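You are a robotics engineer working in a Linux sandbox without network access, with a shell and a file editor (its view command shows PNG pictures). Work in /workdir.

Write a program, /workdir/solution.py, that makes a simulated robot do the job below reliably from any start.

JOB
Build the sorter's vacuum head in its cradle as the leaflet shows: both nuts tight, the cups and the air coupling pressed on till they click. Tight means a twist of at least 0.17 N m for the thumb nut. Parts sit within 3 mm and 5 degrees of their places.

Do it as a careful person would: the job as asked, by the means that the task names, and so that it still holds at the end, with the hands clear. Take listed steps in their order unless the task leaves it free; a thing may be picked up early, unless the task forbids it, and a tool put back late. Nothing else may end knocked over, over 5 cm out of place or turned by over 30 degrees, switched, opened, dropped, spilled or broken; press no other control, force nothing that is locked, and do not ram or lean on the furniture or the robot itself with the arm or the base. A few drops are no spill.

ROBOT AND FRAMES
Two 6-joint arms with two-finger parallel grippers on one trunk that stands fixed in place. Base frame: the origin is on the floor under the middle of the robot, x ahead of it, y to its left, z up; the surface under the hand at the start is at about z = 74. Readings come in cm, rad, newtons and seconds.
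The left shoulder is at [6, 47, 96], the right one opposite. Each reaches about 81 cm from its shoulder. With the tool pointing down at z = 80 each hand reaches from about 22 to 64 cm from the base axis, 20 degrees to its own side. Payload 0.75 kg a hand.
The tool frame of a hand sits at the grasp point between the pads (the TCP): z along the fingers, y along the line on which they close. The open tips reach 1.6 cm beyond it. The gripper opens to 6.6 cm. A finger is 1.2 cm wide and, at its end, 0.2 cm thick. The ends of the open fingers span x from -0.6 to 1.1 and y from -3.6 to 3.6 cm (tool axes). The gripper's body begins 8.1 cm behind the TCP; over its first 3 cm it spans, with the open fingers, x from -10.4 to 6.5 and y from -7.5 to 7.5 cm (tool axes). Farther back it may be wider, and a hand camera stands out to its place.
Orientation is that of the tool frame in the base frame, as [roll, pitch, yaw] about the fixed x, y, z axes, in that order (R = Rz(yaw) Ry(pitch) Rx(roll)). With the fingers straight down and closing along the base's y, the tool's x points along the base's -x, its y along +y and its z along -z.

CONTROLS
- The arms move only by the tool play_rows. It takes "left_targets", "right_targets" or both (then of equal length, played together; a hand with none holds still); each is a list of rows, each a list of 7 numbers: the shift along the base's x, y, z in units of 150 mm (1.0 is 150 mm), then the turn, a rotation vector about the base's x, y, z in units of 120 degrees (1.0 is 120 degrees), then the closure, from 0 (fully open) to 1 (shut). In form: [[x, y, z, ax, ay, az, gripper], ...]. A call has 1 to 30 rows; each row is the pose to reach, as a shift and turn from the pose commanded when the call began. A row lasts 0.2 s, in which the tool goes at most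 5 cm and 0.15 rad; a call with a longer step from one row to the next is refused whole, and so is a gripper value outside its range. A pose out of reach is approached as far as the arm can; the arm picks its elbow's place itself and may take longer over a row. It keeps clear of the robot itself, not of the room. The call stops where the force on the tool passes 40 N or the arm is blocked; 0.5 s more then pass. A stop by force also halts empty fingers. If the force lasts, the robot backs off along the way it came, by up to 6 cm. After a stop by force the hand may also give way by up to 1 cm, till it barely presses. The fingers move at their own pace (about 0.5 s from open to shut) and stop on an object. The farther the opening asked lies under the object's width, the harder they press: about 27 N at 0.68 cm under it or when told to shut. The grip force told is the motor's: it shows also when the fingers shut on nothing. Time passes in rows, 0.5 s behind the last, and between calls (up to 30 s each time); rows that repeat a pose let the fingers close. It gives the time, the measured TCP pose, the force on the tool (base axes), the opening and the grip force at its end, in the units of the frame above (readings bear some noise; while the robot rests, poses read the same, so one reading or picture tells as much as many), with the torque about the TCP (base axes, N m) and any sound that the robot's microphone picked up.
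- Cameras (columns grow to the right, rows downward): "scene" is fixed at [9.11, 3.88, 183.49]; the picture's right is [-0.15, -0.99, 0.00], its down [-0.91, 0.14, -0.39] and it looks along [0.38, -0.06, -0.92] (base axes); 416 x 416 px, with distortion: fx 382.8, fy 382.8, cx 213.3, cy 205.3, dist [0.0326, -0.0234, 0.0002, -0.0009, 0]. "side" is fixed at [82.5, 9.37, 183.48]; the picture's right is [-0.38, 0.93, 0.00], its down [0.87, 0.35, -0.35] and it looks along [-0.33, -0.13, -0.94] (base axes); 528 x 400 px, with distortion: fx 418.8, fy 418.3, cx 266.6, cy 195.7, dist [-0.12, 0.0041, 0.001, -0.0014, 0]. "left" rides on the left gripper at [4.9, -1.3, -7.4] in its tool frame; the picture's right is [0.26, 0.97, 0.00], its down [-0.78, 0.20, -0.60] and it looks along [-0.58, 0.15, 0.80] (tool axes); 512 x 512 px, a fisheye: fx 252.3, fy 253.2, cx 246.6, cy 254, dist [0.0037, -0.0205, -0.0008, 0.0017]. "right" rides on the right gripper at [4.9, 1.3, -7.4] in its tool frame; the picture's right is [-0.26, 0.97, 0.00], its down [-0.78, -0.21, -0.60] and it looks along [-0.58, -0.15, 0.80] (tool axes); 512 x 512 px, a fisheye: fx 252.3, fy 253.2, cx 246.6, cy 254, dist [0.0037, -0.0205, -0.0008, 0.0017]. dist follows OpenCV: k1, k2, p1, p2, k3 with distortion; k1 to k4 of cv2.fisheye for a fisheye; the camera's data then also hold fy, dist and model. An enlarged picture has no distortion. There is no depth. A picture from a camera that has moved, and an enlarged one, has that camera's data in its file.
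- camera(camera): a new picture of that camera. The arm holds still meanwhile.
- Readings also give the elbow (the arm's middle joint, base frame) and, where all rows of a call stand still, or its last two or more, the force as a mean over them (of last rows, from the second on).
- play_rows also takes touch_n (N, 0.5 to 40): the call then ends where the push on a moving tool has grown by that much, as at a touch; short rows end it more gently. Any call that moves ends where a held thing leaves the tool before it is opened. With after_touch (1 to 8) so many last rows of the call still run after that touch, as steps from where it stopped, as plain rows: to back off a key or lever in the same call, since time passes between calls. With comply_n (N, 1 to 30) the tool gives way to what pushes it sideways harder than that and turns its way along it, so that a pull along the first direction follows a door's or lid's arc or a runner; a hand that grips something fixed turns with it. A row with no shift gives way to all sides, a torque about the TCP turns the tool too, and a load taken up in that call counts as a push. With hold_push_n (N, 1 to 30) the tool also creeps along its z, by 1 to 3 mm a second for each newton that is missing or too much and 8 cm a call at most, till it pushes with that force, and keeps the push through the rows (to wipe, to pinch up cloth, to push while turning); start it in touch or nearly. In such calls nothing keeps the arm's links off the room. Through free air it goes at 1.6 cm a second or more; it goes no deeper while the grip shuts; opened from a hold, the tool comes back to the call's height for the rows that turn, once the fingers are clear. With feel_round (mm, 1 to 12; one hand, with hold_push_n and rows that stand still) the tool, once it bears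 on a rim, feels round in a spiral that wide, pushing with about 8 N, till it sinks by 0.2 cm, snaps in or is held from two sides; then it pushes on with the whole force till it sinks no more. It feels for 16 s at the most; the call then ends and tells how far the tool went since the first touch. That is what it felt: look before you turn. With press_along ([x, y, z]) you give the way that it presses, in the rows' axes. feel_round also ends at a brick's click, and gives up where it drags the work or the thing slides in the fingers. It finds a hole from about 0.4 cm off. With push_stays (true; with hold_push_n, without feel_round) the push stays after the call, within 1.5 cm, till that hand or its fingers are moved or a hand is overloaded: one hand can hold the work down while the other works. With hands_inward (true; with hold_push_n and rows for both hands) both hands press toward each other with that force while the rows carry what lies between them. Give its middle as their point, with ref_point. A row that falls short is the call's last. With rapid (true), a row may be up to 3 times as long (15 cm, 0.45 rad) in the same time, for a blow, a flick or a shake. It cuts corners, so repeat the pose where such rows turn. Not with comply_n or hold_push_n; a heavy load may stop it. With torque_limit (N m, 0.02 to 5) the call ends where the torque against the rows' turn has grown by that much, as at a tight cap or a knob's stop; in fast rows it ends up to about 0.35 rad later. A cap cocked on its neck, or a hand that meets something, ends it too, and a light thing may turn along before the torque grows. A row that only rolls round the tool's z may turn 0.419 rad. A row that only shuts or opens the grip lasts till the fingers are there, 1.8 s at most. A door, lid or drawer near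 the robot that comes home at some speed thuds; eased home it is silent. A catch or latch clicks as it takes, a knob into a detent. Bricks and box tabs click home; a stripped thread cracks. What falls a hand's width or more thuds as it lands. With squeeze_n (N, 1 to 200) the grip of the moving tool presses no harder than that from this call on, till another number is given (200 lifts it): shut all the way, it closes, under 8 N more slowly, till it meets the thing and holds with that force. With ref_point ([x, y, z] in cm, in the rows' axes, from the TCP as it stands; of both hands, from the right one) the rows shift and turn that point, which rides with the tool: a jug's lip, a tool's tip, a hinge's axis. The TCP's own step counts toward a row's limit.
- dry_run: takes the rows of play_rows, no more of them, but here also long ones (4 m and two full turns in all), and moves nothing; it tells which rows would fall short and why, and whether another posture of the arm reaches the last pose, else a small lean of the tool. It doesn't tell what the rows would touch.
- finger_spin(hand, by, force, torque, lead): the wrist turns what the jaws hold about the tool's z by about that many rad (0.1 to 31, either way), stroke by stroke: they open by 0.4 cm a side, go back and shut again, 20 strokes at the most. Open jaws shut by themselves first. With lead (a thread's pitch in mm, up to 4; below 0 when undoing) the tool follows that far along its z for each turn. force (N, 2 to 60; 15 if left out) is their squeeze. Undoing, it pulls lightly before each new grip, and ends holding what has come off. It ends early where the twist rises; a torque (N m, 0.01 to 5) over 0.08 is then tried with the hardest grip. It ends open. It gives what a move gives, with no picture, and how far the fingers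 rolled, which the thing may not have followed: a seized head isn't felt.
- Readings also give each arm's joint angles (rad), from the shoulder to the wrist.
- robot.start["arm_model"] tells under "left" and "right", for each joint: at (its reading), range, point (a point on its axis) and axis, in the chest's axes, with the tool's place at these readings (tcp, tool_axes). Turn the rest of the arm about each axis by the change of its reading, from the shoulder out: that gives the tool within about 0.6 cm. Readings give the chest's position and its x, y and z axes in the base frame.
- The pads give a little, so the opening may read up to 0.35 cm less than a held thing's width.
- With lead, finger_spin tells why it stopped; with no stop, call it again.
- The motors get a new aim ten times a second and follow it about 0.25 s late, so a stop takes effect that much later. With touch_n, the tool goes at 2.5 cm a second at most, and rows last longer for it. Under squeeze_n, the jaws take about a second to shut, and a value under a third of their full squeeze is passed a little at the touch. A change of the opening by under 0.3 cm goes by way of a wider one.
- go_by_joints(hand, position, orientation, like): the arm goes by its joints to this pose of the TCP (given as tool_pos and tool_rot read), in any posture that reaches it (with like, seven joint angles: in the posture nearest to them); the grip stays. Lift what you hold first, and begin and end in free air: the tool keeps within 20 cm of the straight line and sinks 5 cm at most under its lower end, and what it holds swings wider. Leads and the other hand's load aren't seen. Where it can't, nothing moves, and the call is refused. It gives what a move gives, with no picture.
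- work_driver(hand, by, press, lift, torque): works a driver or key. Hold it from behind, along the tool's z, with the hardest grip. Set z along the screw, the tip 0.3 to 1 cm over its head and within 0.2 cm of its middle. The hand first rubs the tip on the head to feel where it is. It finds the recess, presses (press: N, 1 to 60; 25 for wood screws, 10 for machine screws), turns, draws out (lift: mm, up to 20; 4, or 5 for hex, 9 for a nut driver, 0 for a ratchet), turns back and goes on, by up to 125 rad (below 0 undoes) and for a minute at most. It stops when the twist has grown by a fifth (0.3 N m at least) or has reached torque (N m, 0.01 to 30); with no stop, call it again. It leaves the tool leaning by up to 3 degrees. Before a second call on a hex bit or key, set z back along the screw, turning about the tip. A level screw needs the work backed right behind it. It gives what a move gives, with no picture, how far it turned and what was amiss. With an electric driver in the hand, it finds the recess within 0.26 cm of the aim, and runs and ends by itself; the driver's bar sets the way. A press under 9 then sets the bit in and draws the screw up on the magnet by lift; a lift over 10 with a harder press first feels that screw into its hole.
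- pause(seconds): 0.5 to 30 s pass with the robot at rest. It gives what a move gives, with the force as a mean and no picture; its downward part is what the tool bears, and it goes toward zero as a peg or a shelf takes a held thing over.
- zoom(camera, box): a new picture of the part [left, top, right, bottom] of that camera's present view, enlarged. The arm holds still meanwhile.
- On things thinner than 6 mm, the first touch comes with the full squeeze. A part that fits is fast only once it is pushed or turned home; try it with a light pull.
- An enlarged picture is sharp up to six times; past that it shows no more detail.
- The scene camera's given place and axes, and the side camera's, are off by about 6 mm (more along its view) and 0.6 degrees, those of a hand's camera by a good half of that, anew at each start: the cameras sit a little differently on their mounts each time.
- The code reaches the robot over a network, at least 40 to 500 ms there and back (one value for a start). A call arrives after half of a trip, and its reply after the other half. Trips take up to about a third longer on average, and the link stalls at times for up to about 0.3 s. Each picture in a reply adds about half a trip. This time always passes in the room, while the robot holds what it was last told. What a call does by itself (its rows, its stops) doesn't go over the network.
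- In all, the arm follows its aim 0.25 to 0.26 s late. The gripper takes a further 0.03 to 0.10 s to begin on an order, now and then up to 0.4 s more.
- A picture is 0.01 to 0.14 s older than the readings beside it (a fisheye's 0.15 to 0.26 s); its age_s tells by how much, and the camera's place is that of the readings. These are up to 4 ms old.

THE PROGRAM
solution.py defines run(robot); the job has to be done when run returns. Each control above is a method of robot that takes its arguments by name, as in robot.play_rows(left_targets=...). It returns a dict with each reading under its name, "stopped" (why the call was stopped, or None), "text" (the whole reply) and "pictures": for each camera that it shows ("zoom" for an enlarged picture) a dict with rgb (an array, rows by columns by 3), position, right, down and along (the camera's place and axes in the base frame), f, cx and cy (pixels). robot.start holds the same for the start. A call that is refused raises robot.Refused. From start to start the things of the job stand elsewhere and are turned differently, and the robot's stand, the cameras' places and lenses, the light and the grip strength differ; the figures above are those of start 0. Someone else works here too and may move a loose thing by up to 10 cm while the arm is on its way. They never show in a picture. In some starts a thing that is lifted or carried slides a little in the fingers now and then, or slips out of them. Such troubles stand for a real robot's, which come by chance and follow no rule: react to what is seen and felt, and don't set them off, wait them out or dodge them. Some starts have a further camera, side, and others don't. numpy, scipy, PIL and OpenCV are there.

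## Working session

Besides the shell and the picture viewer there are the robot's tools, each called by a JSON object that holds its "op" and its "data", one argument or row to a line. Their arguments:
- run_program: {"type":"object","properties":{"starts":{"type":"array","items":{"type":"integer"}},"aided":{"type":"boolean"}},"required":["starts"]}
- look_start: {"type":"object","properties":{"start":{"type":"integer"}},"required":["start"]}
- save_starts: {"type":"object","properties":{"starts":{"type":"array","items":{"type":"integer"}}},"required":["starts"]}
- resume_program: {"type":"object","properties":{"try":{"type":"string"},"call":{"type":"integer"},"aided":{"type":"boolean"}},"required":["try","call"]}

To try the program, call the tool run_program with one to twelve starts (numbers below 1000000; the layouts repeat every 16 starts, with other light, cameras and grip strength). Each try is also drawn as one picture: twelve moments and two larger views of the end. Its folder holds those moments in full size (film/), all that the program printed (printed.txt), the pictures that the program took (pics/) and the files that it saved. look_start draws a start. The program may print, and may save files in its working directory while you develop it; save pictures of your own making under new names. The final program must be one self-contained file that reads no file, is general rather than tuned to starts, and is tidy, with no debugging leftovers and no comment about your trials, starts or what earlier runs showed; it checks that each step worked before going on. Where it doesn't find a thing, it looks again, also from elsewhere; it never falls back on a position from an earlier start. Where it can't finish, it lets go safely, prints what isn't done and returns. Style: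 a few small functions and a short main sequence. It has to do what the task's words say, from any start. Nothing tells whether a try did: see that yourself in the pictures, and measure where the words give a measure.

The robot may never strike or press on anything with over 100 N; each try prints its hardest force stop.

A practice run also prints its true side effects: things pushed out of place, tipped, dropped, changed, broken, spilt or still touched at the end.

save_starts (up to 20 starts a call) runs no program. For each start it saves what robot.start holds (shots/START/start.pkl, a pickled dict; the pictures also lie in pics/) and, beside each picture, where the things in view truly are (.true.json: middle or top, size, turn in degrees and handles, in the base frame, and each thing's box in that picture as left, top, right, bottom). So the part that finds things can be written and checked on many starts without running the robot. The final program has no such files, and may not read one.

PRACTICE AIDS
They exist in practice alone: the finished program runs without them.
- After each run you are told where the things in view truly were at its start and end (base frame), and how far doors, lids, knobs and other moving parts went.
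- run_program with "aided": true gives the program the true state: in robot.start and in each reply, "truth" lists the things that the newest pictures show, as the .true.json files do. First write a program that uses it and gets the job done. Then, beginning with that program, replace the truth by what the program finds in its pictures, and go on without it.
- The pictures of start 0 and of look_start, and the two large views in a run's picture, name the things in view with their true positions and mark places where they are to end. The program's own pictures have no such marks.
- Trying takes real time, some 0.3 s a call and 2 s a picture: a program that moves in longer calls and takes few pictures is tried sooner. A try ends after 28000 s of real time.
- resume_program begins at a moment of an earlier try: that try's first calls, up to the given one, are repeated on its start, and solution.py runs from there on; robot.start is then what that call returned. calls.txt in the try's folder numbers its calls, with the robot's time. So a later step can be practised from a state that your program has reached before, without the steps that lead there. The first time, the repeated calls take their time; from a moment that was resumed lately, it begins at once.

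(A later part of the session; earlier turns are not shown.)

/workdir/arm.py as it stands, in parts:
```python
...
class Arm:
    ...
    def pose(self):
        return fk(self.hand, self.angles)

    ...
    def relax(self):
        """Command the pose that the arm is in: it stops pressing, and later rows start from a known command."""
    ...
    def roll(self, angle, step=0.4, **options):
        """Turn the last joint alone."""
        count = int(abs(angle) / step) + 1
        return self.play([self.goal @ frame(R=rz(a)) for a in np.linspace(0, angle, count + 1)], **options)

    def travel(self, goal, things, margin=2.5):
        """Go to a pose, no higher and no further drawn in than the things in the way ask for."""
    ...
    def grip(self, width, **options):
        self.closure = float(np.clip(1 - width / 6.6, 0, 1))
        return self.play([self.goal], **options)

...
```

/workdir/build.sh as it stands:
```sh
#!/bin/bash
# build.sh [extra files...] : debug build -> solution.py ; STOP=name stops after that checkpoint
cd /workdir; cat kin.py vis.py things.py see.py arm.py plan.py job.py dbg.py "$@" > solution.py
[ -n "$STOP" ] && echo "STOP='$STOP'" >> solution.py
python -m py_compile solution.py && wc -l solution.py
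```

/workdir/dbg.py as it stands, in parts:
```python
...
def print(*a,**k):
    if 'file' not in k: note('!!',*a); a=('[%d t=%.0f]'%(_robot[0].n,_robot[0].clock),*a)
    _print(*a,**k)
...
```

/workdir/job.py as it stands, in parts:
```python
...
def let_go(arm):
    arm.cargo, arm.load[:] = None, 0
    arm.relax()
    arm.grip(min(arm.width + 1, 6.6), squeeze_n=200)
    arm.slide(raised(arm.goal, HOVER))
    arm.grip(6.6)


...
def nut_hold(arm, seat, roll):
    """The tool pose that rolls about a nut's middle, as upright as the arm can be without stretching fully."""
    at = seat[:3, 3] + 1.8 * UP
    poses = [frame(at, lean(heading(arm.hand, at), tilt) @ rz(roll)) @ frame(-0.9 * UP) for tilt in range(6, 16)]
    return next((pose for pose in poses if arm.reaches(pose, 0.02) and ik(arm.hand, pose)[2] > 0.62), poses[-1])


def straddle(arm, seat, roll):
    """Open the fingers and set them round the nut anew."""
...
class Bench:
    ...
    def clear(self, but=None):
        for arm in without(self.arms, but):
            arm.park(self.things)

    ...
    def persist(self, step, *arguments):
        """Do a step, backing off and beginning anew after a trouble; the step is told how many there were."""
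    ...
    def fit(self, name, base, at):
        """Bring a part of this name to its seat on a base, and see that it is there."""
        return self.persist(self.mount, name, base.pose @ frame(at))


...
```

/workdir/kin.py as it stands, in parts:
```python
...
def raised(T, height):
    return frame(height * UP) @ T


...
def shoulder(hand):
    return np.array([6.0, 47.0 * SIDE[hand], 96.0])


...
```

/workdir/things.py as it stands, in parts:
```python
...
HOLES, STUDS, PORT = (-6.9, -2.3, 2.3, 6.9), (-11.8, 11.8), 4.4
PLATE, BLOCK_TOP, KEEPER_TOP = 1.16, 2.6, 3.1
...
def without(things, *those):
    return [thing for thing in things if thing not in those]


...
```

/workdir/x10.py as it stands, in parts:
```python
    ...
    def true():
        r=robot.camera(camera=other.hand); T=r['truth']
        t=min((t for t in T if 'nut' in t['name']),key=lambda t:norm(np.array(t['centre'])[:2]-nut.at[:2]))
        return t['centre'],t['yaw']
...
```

{"op": "run_program", "data": {
  "starts": [64,65,66,67,68,69,70,71,72,73,74,75]
}}

```text
start 64: the program ran to its end; ended at 1213 s after 593 calls; force stops 0; side effects: none; picture: runs/052_start64/film.png
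truly, at the start (base frame, cm): manifold block middle [41.1, 28.9, 76.4], turned -159.0 degrees; brass stem middle [63.0, -23.0, 77.3], turned -90.0 degrees; brass stem middle [63.0, -27.5, 77.3], turned -90.0 degrees; brass stem middle [63.0, -32.0, 77.3], turned -90.0 degrees; brass stem middle [63.0, -36.5, 77.3], turned -90.0 degrees; keeper plate middle [63.0, 33.0, 75.8], turned -90.0 degrees; suction cup middle [48.9, -31.8, 75.3], turned -180.0 degrees; suction cup middle [42.6, -8.8, 75.3], turned -57.0 degrees; suction cup middle [68.4, -46.1, 75.3], turned 12.0 degrees; suction cup middle [57.4, -23.7, 75.3], turned 107.0 degrees; thumb nut middle [72.1, -34.2, 75.1], turned 6.0 degrees; thumb nut middle [50.8, 10.0, 75.1], turned 170.0 degrees; air coupling middle [43.0, -30.0, 76.1], turned 42.0 degrees
truly, at the end (base frame, cm): manifold block middle [58.9, 0.0, 77.6], turned -90.0 degrees; brass stem middle [56.9, 6.9, 78.9], turned -1.0 degrees; brass stem middle [56.9, 2.3, 78.9], turned -36.0 degrees; brass stem middle [56.9, -2.3, 78.9], turned -57.0 degrees; brass stem middle [56.9, -6.9, 78.9], turned -57.0 degrees; keeper plate middle [56.9, 0.0, 78.0], turned -90.0 degrees; suction cup middle [56.9, -6.9, 81.9], turned 41.0 degrees; suction cup middle [56.9, 6.9, 81.9], turned -36.0 degrees; suction cup middle [56.9, 2.3, 81.9], turned 82.0 degrees; suction cup middle [56.9, -2.3, 81.9], turned 147.0 degrees; thumb nut middle [56.9, -11.8, 79.4], turned 1.0 degrees; thumb nut middle [56.9, 11.8, 79.4], turned 97.0 degrees; air coupling middle [61.3, 0.0, 78.8], turned -177.0 degrees
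The vacuum head is built.

start 65: the program ran to its end; ended at 962 s after 564 calls; force stops 0; side effects: none; picture: runs/052_start65/film.png
truly, at the start (base frame, cm): manifold block middle [38.5, 10.1, 76.4], turned -155.0 degrees; brass stem middle [63.0, -23.0, 77.3], turned -90.0 degrees; brass stem middle [63.0, -27.5, 77.3], turned -90.0 degrees; brass stem middle [63.0, -32.0, 77.3], turned -90.0 degrees; brass stem middle [63.0, -36.5, 77.3], turned -90.0 degrees; keeper plate middle [63.0, 33.0, 75.8], turned -90.0 degrees; suction cup middle [67.9, -15.8, 75.3], turned -117.0 degrees; suction cup middle [48.8, -10.1, 75.3], turned -94.0 degrees; suction cup middle [60.0, -47.9, 75.3], turned -33.0 degrees; suction cup middle [72.5, -28.1, 75.3], turned -12.0 degrees; thumb nut middle [41.8, -21.5, 75.1], turned -39.0 degrees; thumb nut middle [42.4, -10.4, 75.1], turned -20.0 degrees; air coupling middle [31.7, -29.0, 76.1], turned 118.0 degrees
truly, at the end (base frame, cm): manifold block middle [59.1, 0.1, 77.6], turned -90.0 degrees; brass stem middle [57.0, -6.9, 78.9], turned -79.0 degrees; brass stem middle [57.0, -2.2, 78.9], turned -66.0 degrees; brass stem middle [57.1, 2.4, 78.9], turned -128.0 degrees; brass stem middle [57.1, 6.9, 78.9], turned -124.0 degrees; keeper plate middle [57.0, 0.0, 78.0], turned -90.0 degrees; suction cup middle [57.0, -2.2, 81.9], turned -107.0 degrees; suction cup middle [57.1, 6.9, 81.9], turned -63.0 degrees; suction cup middle [57.0, -6.9, 81.9], turned -3.0 degrees; suction cup middle [57.1, 2.4, 81.9], turned 18.0 degrees; thumb nut middle [57.0, -11.7, 79.4], turned 135.0 degrees; thumb nut middle [57.1, 11.9, 79.4], turned -62.0 degrees; air coupling middle [61.5, 0.0, 78.8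], turned -62.0 degrees
The vacuum head is built.

start 66: the program ran to its end; ended at 1032 s after 581 calls; force stops 0; side effects: none; picture: runs/052_start66/film.png
truly, at the start (base frame, cm): manifold block middle [47.0, 9.8, 76.4], turned -110.0 degrees; brass stem middle [63.0, -23.0, 77.3], turned -90.0 degrees; brass stem middle [63.0, -27.5, 77.3], turned -90.0 degrees; brass stem middle [63.0, -32.0, 77.3], turned -90.0 degrees; brass stem middle [63.0, -36.5, 77.3], turned -90.0 degrees; keeper plate middle [63.0, 33.0, 75.8], turned -90.0 degrees; suction cup middle [38.0, -9.0, 75.3], turned -85.0 degrees; suction cup middle [44.8, -44.4, 75.3], turned -17.0 degrees; suction cup middle [38.9, -26.4, 75.3], turned 99.0 degrees; suction cup middle [42.4, -18.0, 75.3], turned 173.0 degrees; thumb nut middle [55.3, -45.4, 75.1], turned 47.0 degrees; thumb nut middle [56.3, -19.9, 75.1], turned -180.0 degrees; air coupling middle [56.2, -25.2, 76.1], turned 108.0 degrees
truly, at the end (base frame, cm): manifold block middle [59.0, -0.1, 77.6], turned -90.0 degrees; brass stem middle [57.0, 6.8, 78.9], turned -12.0 degrees; brass stem middle [57.0, 2.2, 78.9], turned -34.0 degrees; brass stem middle [57.0, -2.4, 78.9], turned -57.0 degrees; brass stem middle [56.9, -7.0, 78.9], turned -62.0 degrees; keeper plate middle [56.9, -0.1, 78.0], turned -90.0 degrees; suction cup middle [57.0, 6.8, 81.9], turned -66.0 degrees; suction cup middle [57.0, -2.4, 81.9], turned 144.0 degrees; suction cup middle [56.9, -7.0, 81.9], turned -53.0 degrees; suction cup middle [57.0, 2.2, 81.9], turned -46.0 degrees; thumb nut middle [57.0, 11.7, 79.4], turned 75.0 degrees; thumb nut middle [56.9, -11.9, 79.4], turned 143.0 degrees; air coupling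 middle [61.4, -0.1, 78.8], turned -142.0 degrees
The vacuum head is built.

start 67: the program ran to its end; ended at 1094 s after 602 calls; force stops 0; side effects: none; picture: runs/052_start67/film.png
truly, at the start (base frame, cm): manifold block middle [42.4, 31.0, 76.4], turned -66.0 degrees; brass stem middle [63.0, -23.0, 77.3], turned -90.0 degrees; brass stem middle [63.0, -27.5, 77.3], turned -90.0 degrees; brass stem middle [63.0, -32.0, 77.3], turned -90.0 degrees; brass stem middle [63.0, -36.5, 77.3], turned -90.0 degrees; keeper plate middle [63.0, 33.0, 75.8], turned -90.0 degrees; suction cup middle [42.3, -5.2, 75.3], turned 123.0 degrees; suction cup middle [69.0, -16.0, 75.3], turned -117.0 degrees; suction cup middle [51.1, -1.8, 75.3], turned -162.0 degrees; suction cup middle [55.3, -42.4, 75.3], turned 101.0 degrees; thumb nut middle [55.6, -31.5, 75.1], turned -156.0 degrees; thumb nut middle [44.5, -42.0, 75.1], turned -74.0 degrees; air coupling middle [63.6, -49.9, 76.1], turned 63.0 degrees
truly, at the end (base frame, cm): manifold block middle [59.0, 0.0, 77.6], turned -90.0 degrees; brass stem middle [57.1, 6.9, 78.9], turned 2.0 degrees; brass stem middle [57.0, 2.3, 78.9], turned -35.0 degrees; brass stem middle [57.0, -2.3, 78.9], turned -57.0 degrees; brass stem middle [57.0, -6.9, 78.9], turned -58.0 degrees; keeper plate middle [57.0, 0.0, 78.0], turned -90.0 degrees; suction cup middle [57.1, 6.9, 81.9], turned 144.0 degrees; suction cup middle [57.0, 2.3, 81.9], turned -94.0 degrees; suction cup middle [57.0, -6.9, 81.9], turned -112.0 degrees; suction cup middle [57.0, -2.3, 81.9], turned 9.0 degrees; thumb nut middle [57.1, 11.8, 79.4], turned -126.0 degrees; thumb nut middle [57.0, -11.8, 79.4], turned -109.0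 degrees; air coupling middle [61.4, 0.0, 78.8], turned -176.0 degrees
The vacuum head is built.

start 68: the program ran to its end; ended at 1246 s after 632 calls; force stops 0; side effects: none; picture: runs/052_start68/film.png
truly, at the start (base frame, cm): manifold block middle [44.0, 20.1, 76.4], turned -160.0 degrees; brass stem middle [63.0, -23.0, 77.3], turned -90.0 degrees; brass stem middle [63.0, -27.5, 77.3], turned -90.0 degrees; brass stem middle [63.0, -32.0, 77.3], turned -90.0 degrees; brass stem middle [63.0, -36.5, 77.3], turned -90.0 degrees; keeper plate middle [63.0, 33.0, 75.8], turned -90.0 degrees; suction cup middle [46.5, -1.4, 75.3], turned -42.0 degrees; suction cup middle [51.8, -7.1, 75.3], turned 40.0 degrees; suction cup middle [44.5, -40.3, 75.3], turned 83.0 degrees; suction cup middle [42.0, -12.6, 75.3], turned -170.0 degrees; thumb nut middle [51.8, -35.8, 75.1], turned 129.0 degrees; thumb nut middle [37.7, -28.7, 75.1], turned -159.0 degrees; air coupling middle [56.0, -30.8, 76.1], turned 78.0 degrees
truly, at the end (base frame, cm): manifold block middle [59.0, 0.0, 77.6], turned -90.0 degrees; brass stem middle [57.0, 6.9, 78.9], turned -9.0 degrees; brass stem middle [57.0, 2.3, 78.9], turned -34.0 degrees; brass stem middle [57.0, -2.3, 78.9], turned -69.0 degrees; brass stem middle [57.0, -6.9, 78.9], turned -59.0 degrees; keeper plate middle [57.0, -0.1, 78.0], turned -90.0 degrees; suction cup middle [57.0, 6.9, 81.9], turned -32.0 degrees; suction cup middle [57.0, -6.9, 81.9], turned 89.0 degrees; suction cup middle [57.0, 2.3, 81.9], turned -45.0 degrees; suction cup middle [57.0, -2.3, 81.9], turned 70.0 degrees; thumb nut middle [57.1, 11.8, 79.4], turned -5.0 degrees; thumb nut middle [56.9, -11.8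, 79.4], turned 135.0 degrees; air coupling middle [61.4, 0.0, 78.8], turned -162.0 degrees
the nut is not where it was; trying again
The vacuum head is built.

start 69: the program ran to its end; ended at 1093 s after 635 calls; force stops 0; side effects: none; picture: runs/052_start69/film.png
truly, at the start (base frame, cm): manifold block middle [41.5, 30.0, 76.4], turned 61.0 degrees; brass stem middle [63.0, -23.0, 77.3], turned -90.0 degrees; brass stem middle [63.0, -27.5, 77.3], turned -90.0 degrees; brass stem middle [63.0, -32.0, 77.3], turned -90.0 degrees; brass stem middle [63.0, -36.5, 77.3], turned -90.0 degrees; keeper plate middle [63.0, 33.0, 75.8], turned -90.0 degrees; suction cup middle [48.1, -19.4, 75.3], turned -18.0 degrees; suction cup middle [41.7, -45.2, 75.3], turned -107.0 degrees; suction cup middle [40.8, -10.7, 75.3], turned 96.0 degrees; suction cup middle [49.7, -33.8, 75.3], turned -75.0 degrees; thumb nut middle [46.1, -39.9, 75.1], turned -41.0 degrees; thumb nut middle [46.1, -13.0, 75.1], turned 159.0 degrees; air coupling middle [55.4, -43.4, 76.1], turned 148.0 degrees
truly, at the end (base frame, cm): manifold block middle [59.1, 0.1, 77.6], turned -90.0 degrees; brass stem middle [57.1, 6.9, 78.9], turned -11.0 degrees; brass stem middle [57.1, 2.4, 78.9], turned -34.0 degrees; brass stem middle [57.1, -2.2, 78.9], turned -55.0 degrees; brass stem middle [57.1, -6.8, 78.9], turned -56.0 degrees; keeper plate middle [57.0, 0.0, 78.0], turned -90.0 degrees; suction cup middle [57.1, -2.2, 81.9], turned 102.0 degrees; suction cup middle [57.1, 2.4, 81.9], turned 139.0 degrees; suction cup middle [57.1, 6.9, 81.9], turned 114.0 degrees; suction cup middle [57.1, -6.8, 81.9], turned 143.0 degrees; thumb nut middle [57.1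, -11.7, 79.4], turned -179.0 degrees; thumb nut middle [57.1, 11.9, 79.4], turned 75.0 degrees; air coupling middle [61.5, 0.1, 78.8], turned -61.0 degrees
The vacuum head is built.

start 70: the program ran to its end; ended at 1091 s after 628 calls; force stops 0; side effects: none; picture: runs/052_start70/film.png
truly, at the start (base frame, cm): manifold block middle [42.4, 18.1, 76.4], turned 73.0 degrees; brass stem middle [63.0, -23.0, 77.3], turned -90.0 degrees; brass stem middle [63.0, -27.5, 77.3], turned -90.0 degrees; brass stem middle [63.0, -32.0, 77.3], turned -90.0 degrees; brass stem middle [63.0, -36.5, 77.3], turned -90.0 degrees; keeper plate middle [63.0, 33.0, 75.8], turned -90.0 degrees; suction cup middle [50.1, -23.0, 75.3], turned -25.0 degrees; suction cup middle [50.4, -10.0, 75.3], turned -132.0 degrees; suction cup middle [72.6, -27.3, 75.3], turned -110.0 degrees; suction cup middle [33.2, -24.7, 75.3], turned -83.0 degrees; thumb nut middle [69.8, -18.6, 75.1], turned -6.0 degrees; thumb nut middle [54.6, -42.3, 75.1], turned 77.0 degrees; air coupling middle [64.5, -47.0, 74.9], turned -176.0 degrees
truly, at the end (base frame, cm): manifold block middle [59.1, 0.0, 77.6], turned -90.0 degrees; brass stem middle [57.1, -6.8, 78.9], turned -80.0 degrees; brass stem middle [57.1, -2.2, 78.9], turned -77.0 degrees; brass stem middle [57.1, 2.4, 78.9], turned -128.0 degrees; brass stem middle [57.1, 7.0, 78.9], turned -125.0 degrees; keeper plate middle [57.0, 0.0, 78.0], turned -90.0 degrees; suction cup middle [57.1, 7.0, 81.9], turned -103.0 degrees; suction cup middle [57.1, -2.2, 81.9], turned -102.0 degrees; suction cup middle [57.1, 2.4, 81.9], turned -89.0 degrees; suction cup middle [57.1, -6.8, 81.9], turned 167.0 degrees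; thumb nut middle [57.1, -11.8, 79.4], turned -157.0 degrees; thumb nut middle [57.1, 11.8, 79.4], turned 120.0 degrees; air coupling middle [61.5, 0.0, 78.8], turned 27.0 degrees
The vacuum head is built.

start 71: the program ran to its end; ended at 1186 s after 599 calls; force stops 0; side effects: none; picture: runs/052_start71/film.png
truly, at the start (base frame, cm): manifold block middle [43.3, 42.9, 76.4], turned -40.0 degrees; brass stem middle [63.0, -23.0, 77.3], turned -90.0 degrees; brass stem middle [63.0, -27.5, 77.3], turned -90.0 degrees; brass stem middle [63.0, -32.0, 77.3], turned -90.0 degrees; brass stem middle [63.0, -36.5, 77.3], turned -90.0 degrees; keeper plate middle [63.0, 33.0, 75.8], turned -90.0 degrees; suction cup middle [54.6, -35.4, 75.3], turned 134.0 degrees; suction cup middle [68.2, -16.5, 75.3], turned -124.0 degrees; suction cup middle [39.1, -40.0, 75.3], turned 170.0 degrees; suction cup middle [52.0, -1.0, 75.3], turned 102.0 degrees; thumb nut middle [50.6, -6.4, 75.1], turned 89.0 degrees; thumb nut middle [49.9, -27.8, 75.1], turned 2.0 degrees; air coupling middle [48.1, -23.1, 76.1], turned 44.0 degrees
truly, at the end (base frame, cm): manifold block middle [59.0, -0.1, 77.6], turned -90.0 degrees; brass stem middle [57.1, 6.8, 78.9], turned -2.0 degrees; brass stem middle [57.0, 2.2, 78.9], turned -40.0 degrees; brass stem middle [57.0, -2.4, 78.9], turned -57.0 degrees; brass stem middle [57.0, -7.0, 78.9], turned -56.0 degrees; keeper plate middle [57.0, -0.1, 78.0], turned -90.0 degrees; suction cup middle [57.1, 6.8, 81.9], turned -95.0 degrees; suction cup middle [57.0, 2.2, 81.9], turned -120.0 degrees; suction cup middle [57.0, -2.4, 81.9], turned -49.0 degrees; suction cup middle [57.0, -7.0, 81.9],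 turned 133.0 degrees; thumb nut middle [57.1, 11.7, 79.4], turned 73.0 degrees; thumb nut middle [57.0, -11.9, 79.4], turned -120.0 degrees; air coupling middle [61.4, -0.1, 78.8], turned 174.0 degrees
The vacuum head is built.

start 72: the program ran to its end; ended at 1054 s after 583 calls; force stops 0; side effects: none; picture: runs/052_start72/film.png
truly, at the start (base frame, cm): manifold block middle [41.1, 41.1, 76.4], turned -115.0 degrees; brass stem middle [63.0, -23.0, 77.3], turned -90.0 degrees; brass stem middle [63.0, -27.5, 77.3], turned -90.0 degrees; brass stem middle [63.0, -32.0, 77.3], turned -90.0 degrees; brass stem middle [63.0, -36.5, 77.3], turned -90.0 degrees; keeper plate middle [63.0, 33.0, 75.8], turned -90.0 degrees; suction cup middle [70.3, -14.9, 75.3], turned 39.0 degrees; suction cup middle [48.8, -9.3, 75.3], turned 112.0 degrees; suction cup middle [40.3, -10.3, 75.3], turned -46.0 degrees; suction cup middle [43.7, -46.8, 75.3], turned -179.0 degrees; thumb nut middle [46.1, -39.0, 75.1], turned -25.0 degrees; thumb nut middle [67.8, -36.8, 75.1], turned 169.0 degrees; air coupling middle [45.7, -32.9, 76.1], turned -176.0 degrees
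truly, at the end (base frame, cm): manifold block middle [59.0, -0.1, 77.6], turned -90.0 degrees; brass stem middle [57.0, 2.2, 78.9], turned -34.0 degrees; brass stem middle [57.0, -7.0, 78.9], turned -57.0 degrees; brass stem middle [57.0, -2.4, 78.9], turned -57.0 degrees; brass stem middle [57.1, 6.8, 78.9], turned -124.0 degrees; keeper plate middle [57.0, -0.1, 78.0], turned -90.0 degrees; suction cup middle [57.0, -7.0, 81.9], turned 68.0 degrees; suction cup middle [57.0, -2.4, 81.9], turned 79.0 degrees; suction cup middle [57.1, 6.8, 81.9], turned -25.0 degrees; suction cup middle [57.0, 2.2, 81.9], turned 59.0 degrees; thumb nut middle [57.1, 11.7, 79.4], turned 13.0 degrees; thumb nut middle [57.0, -11.9, 79.4], turned 151.0 degrees; air coupling middle [61.4, -0.1, 78.8], turned 73.0 degrees
The vacuum head is built.

start 73: the program ran to its end; ended at 1177 s after 634 calls; force stops 0; side effects: none; picture: runs/052_start73/film.png
truly, at the start (base frame, cm): manifold block middle [44.5, 35.7, 76.4], turned 111.0 degrees; brass stem middle [63.0, -23.0, 77.3], turned -90.0 degrees; brass stem middle [63.0, -27.5, 77.3], turned -90.0 degrees; brass stem middle [63.0, -32.0, 77.3], turned -90.0 degrees; brass stem middle [63.0, -36.5, 77.3], turned -90.0 degrees; keeper plate middle [63.0, 33.0, 75.8], turned -90.0 degrees; suction cup middle [35.5, -6.2, 75.3], turned 61.0 degrees; suction cup middle [46.8, -3.7, 75.3], turned 88.0 degrees; suction cup middle [53.2, -35.3, 75.3], turned -106.0 degrees; suction cup middle [41.6, -41.1, 75.3], turned 59.0 degrees; thumb nut middle [53.4, -29.1, 75.1], turned -128.0 degrees; thumb nut middle [68.7, -30.8, 75.1], turned -141.0 degrees; air coupling middle [75.2, -27.3, 76.1],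 turned 165.0 degrees
truly, at the end (base frame, cm): manifold block middle [59.0, 0.0, 77.6], turned -90.0 degrees; brass stem middle [56.9, -6.9, 78.9], turned -79.0 degrees; brass stem middle [57.0, -2.3, 78.9], turned -67.0 degrees; brass stem middle [57.0, 2.3, 78.9], turned -129.0 degrees; brass stem middle [57.0, 6.9, 78.9], turned -124.0 degrees; keeper plate middle [56.9, 0.0, 78.0], turned -90.0 degrees; suction cup middle [57.0, 6.9, 81.9], turned 81.0 degrees; suction cup middle [57.0, -2.3, 81.9], turned 76.0 degrees; suction cup middle [56.9, -6.9, 81.9], turned -107.0 degrees; suction cup middle [57.0, 2.3, 81.9], turned -62.0 degrees; thumb nut middle [57.1, 11.8, 79.4], turned 117.0 degrees; thumb nut middle [56.9, -11.8, 79.4], turned -151.0 degrees; air coupling middle [61.4, 0.0, 78.8], turned 174.0 degrees
The vacuum head is built.

start 74: the program ran to its end; ended at 1121 s after 614 calls; force stops 0; side effects: none; picture: runs/052_start74/film.png
truly, at the start (base frame, cm): manifold block middle [43.7, 28.2, 76.4], turned -86.0 degrees; brass stem middle [63.0, -23.0, 77.3], turned -90.0 degrees; brass stem middle [63.0, -27.5, 77.3], turned -90.0 degrees; brass stem middle [63.0, -32.0, 77.3], turned -90.0 degrees; brass stem middle [63.0, -36.5, 77.3], turned -90.0 degrees; keeper plate middle [63.0, 33.0, 75.8], turned -90.0 degrees; suction cup middle [36.2, -15.4, 75.3], turned 95.0 degrees; suction cup middle [50.7, 2.2, 75.3], turned 87.0 degrees; suction cup middle [40.6, -4.5, 75.3], turned 146.0 degrees; suction cup middle [53.3, -24.9, 75.3], turned -172.0 degrees; thumb nut middle [46.8, -2.7, 75.1], turned -95.0 degrees; thumb nut middle [75.8, -27.8, 75.1], turned -164.0 degrees; air coupling middle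 [42.5, -39.0, 76.1], turned 16.0 degrees; leaflet middle [77.6, 6.1, 87.3], turned -92.0 degrees
truly, at the end (base frame, cm): manifold block middle [59.0, 0.0, 77.6], turned -90.0 degrees; brass stem middle [57.1, 6.9, 78.9], turned -11.0 degrees; brass stem middle [57.0, 2.3, 78.9], turned 7.0 degrees; brass stem middle [57.0, -2.3, 78.9], turned -39.0 degrees; brass stem middle [56.9, -6.9, 78.9], turned -56.0 degrees; keeper plate middle [57.0, 0.0, 78.0], turned -90.0 degrees; suction cup middle [57.0, 2.3, 81.9], turned -145.0 degrees; suction cup middle [56.9, -6.9, 81.9], turned 116.0 degrees; suction cup middle [57.1, 6.9, 81.9], turned 155.0 degrees; suction cup middle [57.0, -2.3, 81.9], turned -120.0 degrees; thumb nut middle [57.1, 11.8, 79.4], turned -86.0 degrees; thumb nut middle [56.9, -11.8, 79.4], turned -7.0 degrees; air coupling middle [61.4, 0.0, 78.8], turned 157.0 degrees
The vacuum head is built.

start 75: the program ran to its end; ended at 1090 s after 621 calls; force stops 0; side effects: none; picture: runs/052_start75/film.png
truly, at the start (base frame, cm): manifold block middle [41.1, 28.7, 76.4], turned 134.0 degrees; brass stem middle [63.0, -23.0, 77.3], turned -90.0 degrees; brass stem middle [63.0, -27.5, 77.3], turned -90.0 degrees; brass stem middle [63.0, -32.0, 77.3], turned -90.0 degrees; brass stem middle [63.0, -36.5, 77.3], turned -90.0 degrees; keeper plate middle [63.0, 33.0, 75.8], turned -90.0 degrees; suction cup middle [68.3, -32.7, 75.3], turned -43.0 degrees; suction cup middle [42.1, 3.9, 75.3], turned 33.0 degrees; suction cup middle [40.0, -16.9, 75.3], turned -156.0 degrees; suction cup middle [56.8, -19.2, 75.3], turned -36.0 degrees; thumb nut middle [32.8, -22.2, 75.1], turned 40.0 degrees; thumb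 nut middle [74.9, -36.2, 75.1], turned 114.0 degrees; air coupling middle [46.9, -8.3, 76.1], turned -12.0 degrees
truly, at the end (base frame, cm): manifold block middle [59.1, 0.1, 77.6], turned -90.0 degrees; brass stem middle [57.1, 6.9, 78.9], turned 0.0 degrees; brass stem middle [57.1, 2.4, 78.9], turned 3.0 degrees; brass stem middle [57.1, -6.8, 78.9], turned -56.0 degrees; brass stem middle [57.1, -2.3, 78.9], turned -83.0 degrees; keeper plate middle [57.1, 0.0, 78.0], turned -90.0 degrees; suction cup middle [57.1, 2.4, 81.9], turned 7.0 degrees; suction cup middle [57.1, 6.9, 81.9], turned 53.0 degrees; suction cup middle [57.1, -6.8, 81.9], turned 44.0 degrees; suction cup middle [57.1, -2.3, 81.9], turned -56.0 degrees; thumb nut middle [57.1, 11.9, 79.4], turned 9.0 degrees; thumb nut middle [57.1, -11.7, 79.4], turned 78.0 degrees; air coupling middle [61.5, 0.1, 78.8], turned 29.0 degrees
The vacuum head is built.
```

View /workdir/runs/052_start68/film.png

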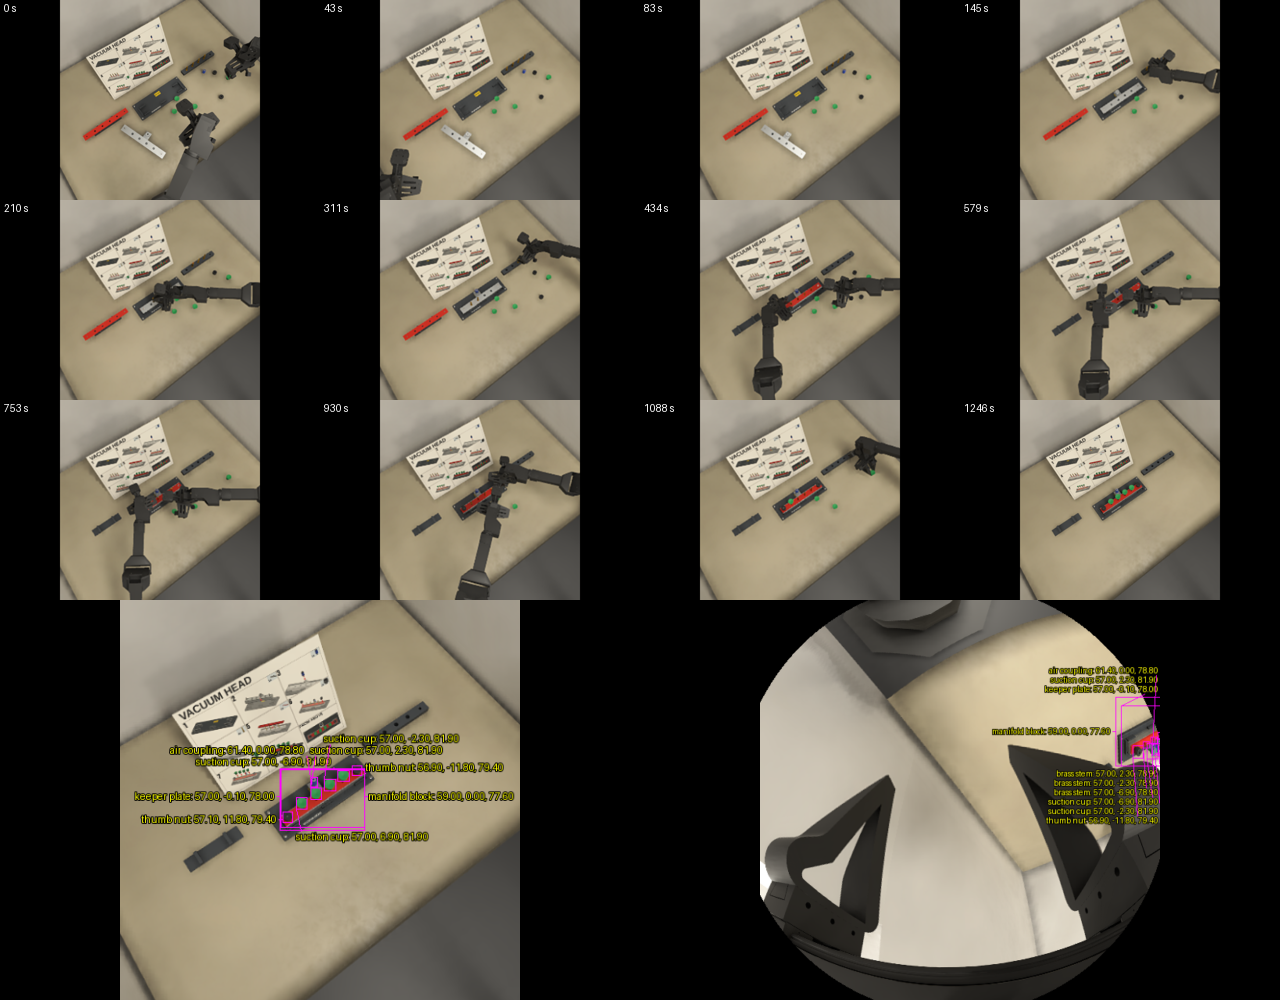

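```bash
cd /workdir && ls runs/052_start68 runs/052_start68/film && head -5 runs/052_start68/calls.txt && grep -c . runs/052_start68/calls.txt && grep -n -i "torque\|snap\|click\|thud\|crack" runs/052_start68/calls.txt | head -40
```

```text
runs/052_start68:
calls.txt
film
film.png
pics
printed.txt
solution.py

runs/052_start68/film:
00_0s.png
01_43s.png
02_83s.png
03_145s.png
04_210s.png
05_311s.png
06_434s.png
07_579s.png
08_753s.png
09_930s.png
10_1088s.png
11_1246s.png
1 0.9 s go_by_joints
2 1.9 s go_by_joints
3 7.6 s play_rows
4 11.2 s play_rows
5 11.5 s zoom
632
```

```bash
cd /workdir && cat dbg.py; ls runs/047_start53 | head -30; diff <(sed -n '/turning a nut/,/the work bench/p' keep/s047/job.py) <(sed -n '/turning a nut/,/the work bench/p' job.py) && echo same; grep -h firm runs/047_start5[3-6]/log.txt | cut -c1-150; python - <<'E'
import json,glob
f=sorted(glob.glob('shots/*/pics/*.true.json'))[0]; print(f); print(open(f).read()[:900])
E
```

```text
import pickle, time, os, copy
from PIL import Image
np.set_printoptions(precision=2,suppress=True,linewidth=170)
_built=[None,None]; _n=[0]; _log=open('log.txt','w'); _robot=[None]
def note(*a): print('%4d %4.0f'%(_robot[0].n,_robot[0].clock),*a,file=_log,flush=True)
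_print=print
def print(*a,**k):
    if 'file' not in k: note('!!',*a); a=('[%d t=%.0f]'%(_robot[0].n,_robot[0].clock),*a)
    _print(*a,**k)
def snap(views,items,name):
    ims=[]
    for view in views:
        im=view.lens['rgb'].copy()
        for k,(solids,pose) in enumerate(items):
            rows=visible_edges(view,solids,pose,0.1 if view.focal[0]>500 else 0.3,[type('T',(),dict(solids=s,pose=p)) for s,p in items if s is not solids])
            uv=view.pixels(carry(pose,rows[:,:3]))
            for u,v in uv[view.shows(uv)]: im[int(round(v)),int(round(u))]=[(255,0,255),(0,255,255),(255,255,0),(255,128,0)][k%4]
        ims.append(cv2.resize(im,(512,512)))
    _n[0]+=1; f='o%04d_%s'%(_robot[0].n,name); Image.fromarray(np.hstack(ims)).save(f+'.jpg',quality=88)
    if KEEP: pickle.dump(dict(views=[dict(lens={k:v for k,v in view.lens.items() if k!='rgb'},png=cv2.imencode('.jpg',view.lens['rgb'],[1,96])[1],pose=view.pose,table=view.table,screens=[(2*s[0].pieces[0][:,1].min()+0.16,p) for s,p in view.screens]) for view in views],poses=[p for _,p in items],things=[(t.name,t.pose,t.fixed) for t in _bench[0].things]),open(f+'.pkl','wb'))
def show(x): return '[%s | %s]'%(' '.join('%.2f'%v for v in x[:3]),' '.join('%.1f'%v for v in np.degrees(x[3:])))
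def wgap(A,B): return np.r_[B[:3,3]-A[:3,3],rotvec(B[:3,:3]@A[:3,:3].T)]
def say(arm,tag,goal=None,reply=None):
    r=arm.reading; h=arm.hand
    note(tag,h[0],arm.pose[:3,3] if goal is None else show(wgap(goal,arm.pose)),'F',np.round(r[h+'_wrist_force']).astype(int),'w',r[h+'_width'],extra(reply or r))
def say_part(arm,tag,held,goal):
    g=wgap(goal,arm.pose@held); H=rz(-np.radians(heading(arm.hand,goal[:3,3]))); note(tag,arm.hand[0],show(np.r_[H@g[:3],H@g[3:]]),'F',np.round(H@arm.force).astype(int),'w',arm.width,extra(arm.last))
def extra(r):
    return ' / '.join(l for l in r['text'].split('\n') if not l.startswith(('clock','left_','right_','chest','left joints','right joints','stops so far','head pan'))).replace('; the commanded pose is now the measured one','').replace('the right tool went since the first touch','went').replace('the left tool went since the first touch','went').replace('it sank and bears again, or is held from two sides','SANK').replace(' hand)',')')
class Timed:
    def __init__(s,r): s.r=r; s.t={}; s.start=r.start; s.Refused=r.Refused; s.n=0; s.log=[]; s.clock=0; _robot[0]=s
    def __getattr__(s,k):
        f=getattr(s.r,k)
        def g(**kw):
            t=time.time(); out=f(**kw); a=s.t.setdefault(k,[0,0]); a[0]+=1; a[1]+=time.time()-t; s.n+=1; s.clock=out.get('clock',s.clock)
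            if 'heard' in out: note('heard',out['heard'])
            s.log.append((s.n,k,kw,{a:b for a,b in out.items() if a not in('pictures','truth')})); return out
        return g
class Enough(Exception): pass
Arm.force=property(lambda s: np.array(s.reading[s.hand+'_wrist_force']))
_bench=[None]; _init=Bench.__init__
def _init2(s,robot): _bench[0]=s; _init(s,robot)
Bench.__init__=_init2
_look=Arm.look
def _look2(s,*a,**k):
    v=_look(s,*a,**k); v.width=s.width; return v
Arm.look=_look2
def state_of(bench):
    def cam(c): return dict(name=c.name,lens={**c.lens.lens,'rgb':c.lens.lens['rgb'].shape},pose=c.lens.pose,shift=c.shift,table=c.table)
    arms=[{**{k:v for k,v in a.__dict__.items() if k not in('robot','camera','last')},'camera':cam(a.camera),'reading':{k:v for k,v in a.reading.items() if k not in('pictures','truth')}} for a in bench.arms]
    return dict(arms=arms,cameras=[cam(c) for c in bench.cameras],things=[(t.name,t.pose,t.fixed) for t in bench.things])
def checkpoint(bench,name):
    n=_robot[0].n; pickle.dump(state_of(bench),open('state%04d.pkl'%n,'wb')); note('== done',name,'real %.0f'%(time.time()-_t0))
    if name==STOP: raise Enough()
def restore(robot,path):
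    S=pickle.load(open(path,'rb')); robot.n=int(path[-8:-4]); b=Bench.__new__(Bench); _bench[0]=b
    def cam(d):
        c=Camera.__new__(Camera); c.__dict__.update(d); c.robot=robot; c.lens=View({**d['lens'],'rgb':np.zeros(d['lens']['rgb'],np.uint8)}); c.lens.pose=d['pose']; return c
    b.cameras=[cam(d) for d in S['cameras']]; b.arms=[]; b.things=[]; b.faults=(Trouble,robot.Refused,ValueError,cv2.error)
    for d in S['arms']:
        a=Arm.__new__(Arm); a.__dict__.update(d); a.robot=robot; a.camera=cam(d['camera']); b.arms.append(a)
    for name,pose,fixed in S['things']: b.things.append(Thing(name,pose)); b.things[-1].fixed=fixed
    return b
def finish(robot): pickle.dump(robot.log,open('calls.pkl','wb')); note('times',{k:(v[0],round(v[1])) for k,v in robot.t.items()},'real %.0f'%(time.time()-_t0),'cpu %.0f'%time.process_time())
_t0=time.time(); KEEP=True; STOP=None
import glob
def _init3(s,robot):
    if robot.start['clock']<1: return _init2(s,robot)
    def far(k):
        R=max((a['reading'] for a in pickle.load(open(k,'rb'))['arms']),key=lambda r:r['clock'])
        return sum(norm(np.array(R[h+'_tool_pos'])-robot.start[h+'_tool_pos']) for h in SIDE)
    key=min(glob.glob(RESUME),key=far); b=restore(robot,key); s.__dict__.update(b.__dict__); _bench[0]=s; note('resumed',key,far(key))
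    s.set_up=lambda troubles: s.things[0]
Bench.__init__=_init3
_fit=Bench.fit
def _fit2(s,name,base,at):
    for t in s.named(name):
        if norm(t.at-carry(base.pose,at))<1: return t
    return _fit(s,name,base,at)
Bench.fit=_fit2
RESUME='/workdir/runs/034_start12/state*.pkl'
calls.pkl
calls.txt
film
film.png
log.txt
o0039_inspect.jpg
o0039_inspect.pkl
o0056_inspect.jpg
o0056_inspect.pkl
o0067_measure.jpg
o0067_measure.pkl
o0077_measure.jpg
o0077_measure.pkl
o0081_inspect.jpg
o0081_inspect.pkl
o0092_measure.jpg
o0092_measure.pkl
o0102_measure.jpg
o0102_measure.pkl
o0105_inspect.jpg
o0105_inspect.pkl
o0115_measure.jpg
o0115_measure.pkl
o0125_measure.jpg
o0125_measure.pkl
o0128_inspect.jpg
o0128_inspect.pkl
o0138_measure.jpg
o0138_measure.pkl
o0148_measure.jpg
same
 354  650 firm [0.16 0.16 0.16 0.19 0.28 0.3  0.33 0.37 0.38 0.41 0.46 0.44 0.38 0.47]
 477  869 firm [0.29 0.33 0.35 0.39 0.42 0.4  0.41 0.34 0.38 0.3  0.27 0.31 0.28 0.24]
 397  798 firm [0.32 0.39 0.35 0.32 0.33 0.24 0.19 0.23 0.33 0.42 0.42 0.51 0.48]
 516 1026 firm [0.19 0.27 0.35 0.35 0.38 0.41 0.38 0.42 0.51 0.49]
 352  735 firm [0.16 0.2  0.19 0.22 0.27 0.25 0.26 0.36 0.35 0.32 0.38 0.38 0.33 0.38]
 497 1031 firm [0.34 0.35 0.34 0.4  0.45 0.47 0.55]
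 347  648 firm [0.28 0.32 0.34 0.39 0.41 0.43 0.41 0.46 0.4  0.22 0.24 0.26 0.29 0.36]
 464  871 firm [0.41 0.43 0.44 0.43]
shots/0/pics/000_left.true.json
{"time_s": 0.0, "things": [{"name": "manifold block", "centre": [41.1, 28.8, 76.4], "size": [27.0, 7.6, 4.8], "yaw": -159.0, "tilt": 0, "foot_top_z": [74.0, 78.8], "box": [376, 110, 468, 279]}, {"name": "brass stem", "centre": [63.0, -23.0, 77.3], "size": [1.2, 1.2, 5.8], "yaw": -90.0, "tilt": 0, "foot_top_z": [74.4, 80.2]}, {"name": "brass stem", "centre": [63.0, -27.5, 77.3], "size": [1.2, 1.2, 5.8], "yaw": -90.0, "tilt": 0, "foot_top_z": [74.4, 80.2], "box": [52, 277, 68, 300]}, {"name": "brass stem", "centre": [63.0, -32.0, 77.3], "size": [1.2, 1.2, 5.8], "yaw": -90.0, "tilt": 0, "foot_top_z": [74.4, 80.2]}, {"name": "brass stem", "centre": [63.0, -36.5, 77.3], "size": [1.2, 1.2, 5.8], "yaw": -90.0, "tilt": 0, "foot_top_z": [74.4, 80.2]}, {"name": "keeper plate", "centre": [63.0, 33.0, 75.8], "size": [27.0, 3.0, 0.5], "yaw": -90.0, "tilt": 0, "foot_top_z": [75.6, 76.1], "box": [312, 
```

```bash
cd /workdir && cat > chk.py <<'E'

# debug: block, keeper and nuts only; then each nut is twisted with a rising torque and its true turn is read
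def true_turn(arm,seat):
    for cam in (arm.hand,'scene'):
        truth=arm.robot.camera(camera=cam)['truth']; truth=truth['things'] if isinstance(truth,dict) else truth
        for t in truth:
            if t['name']=='thumb nut' and norm(np.array(t['centre'][:2])-seat[:2,3])<1: return t['yaw']
def probe(bench,nut):
    seat=nut.pose; arm=min(bench.arms,key=lambda a: norm(nut.at-shoulder(a.hand))); bench.clear(but=arm)
    arm.travel(raised(nut_hold(arm,seat,-1.3),2.5),without(bench.things,nut)); straddle(arm,seat,-0.4)
    first=true_turn(arm,seat); out=[]
    for level in (0.2,0.25,0.3,0.35,0.42):
        straddle(arm,seat,-0.4); arm.grip(0,squeeze_n=24); best=(0,0)
        for _ in range(25):
            arm.roll(0.012); best=max(best,(arm.twist,abs(np.dot(arm.reading[arm.hand+'_moment'],arm.pose[:3,2]))))
            if arm.twist>level: break
        arm.relax(); arm.grip(3.5); now=true_turn(arm,seat)
        out.append('lag %.2f moment %.2f -> %s deg'%(*best,None if None in(first,now) else (first-now+180)%360-180))
    print('NUT',arm.hand,' | '.join(out)); let_go(arm)
def build(bench):
    cradle = bench.persist(bench.set_up)
    block = bench.fit('block', cradle, (0, 0, PLATE))
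    bench.fit('keeper', block, (0, 0, BLOCK_TOP))
    nuts=[bench.fit('nut', block, (x, 0, KEEPER_TOP)) for x in STUDS]
    for nut in nuts: probe(bench,nut)
TRIES=3; KEEP=False
E
./build.sh chk.py
```

```text
1712 solution.py
```

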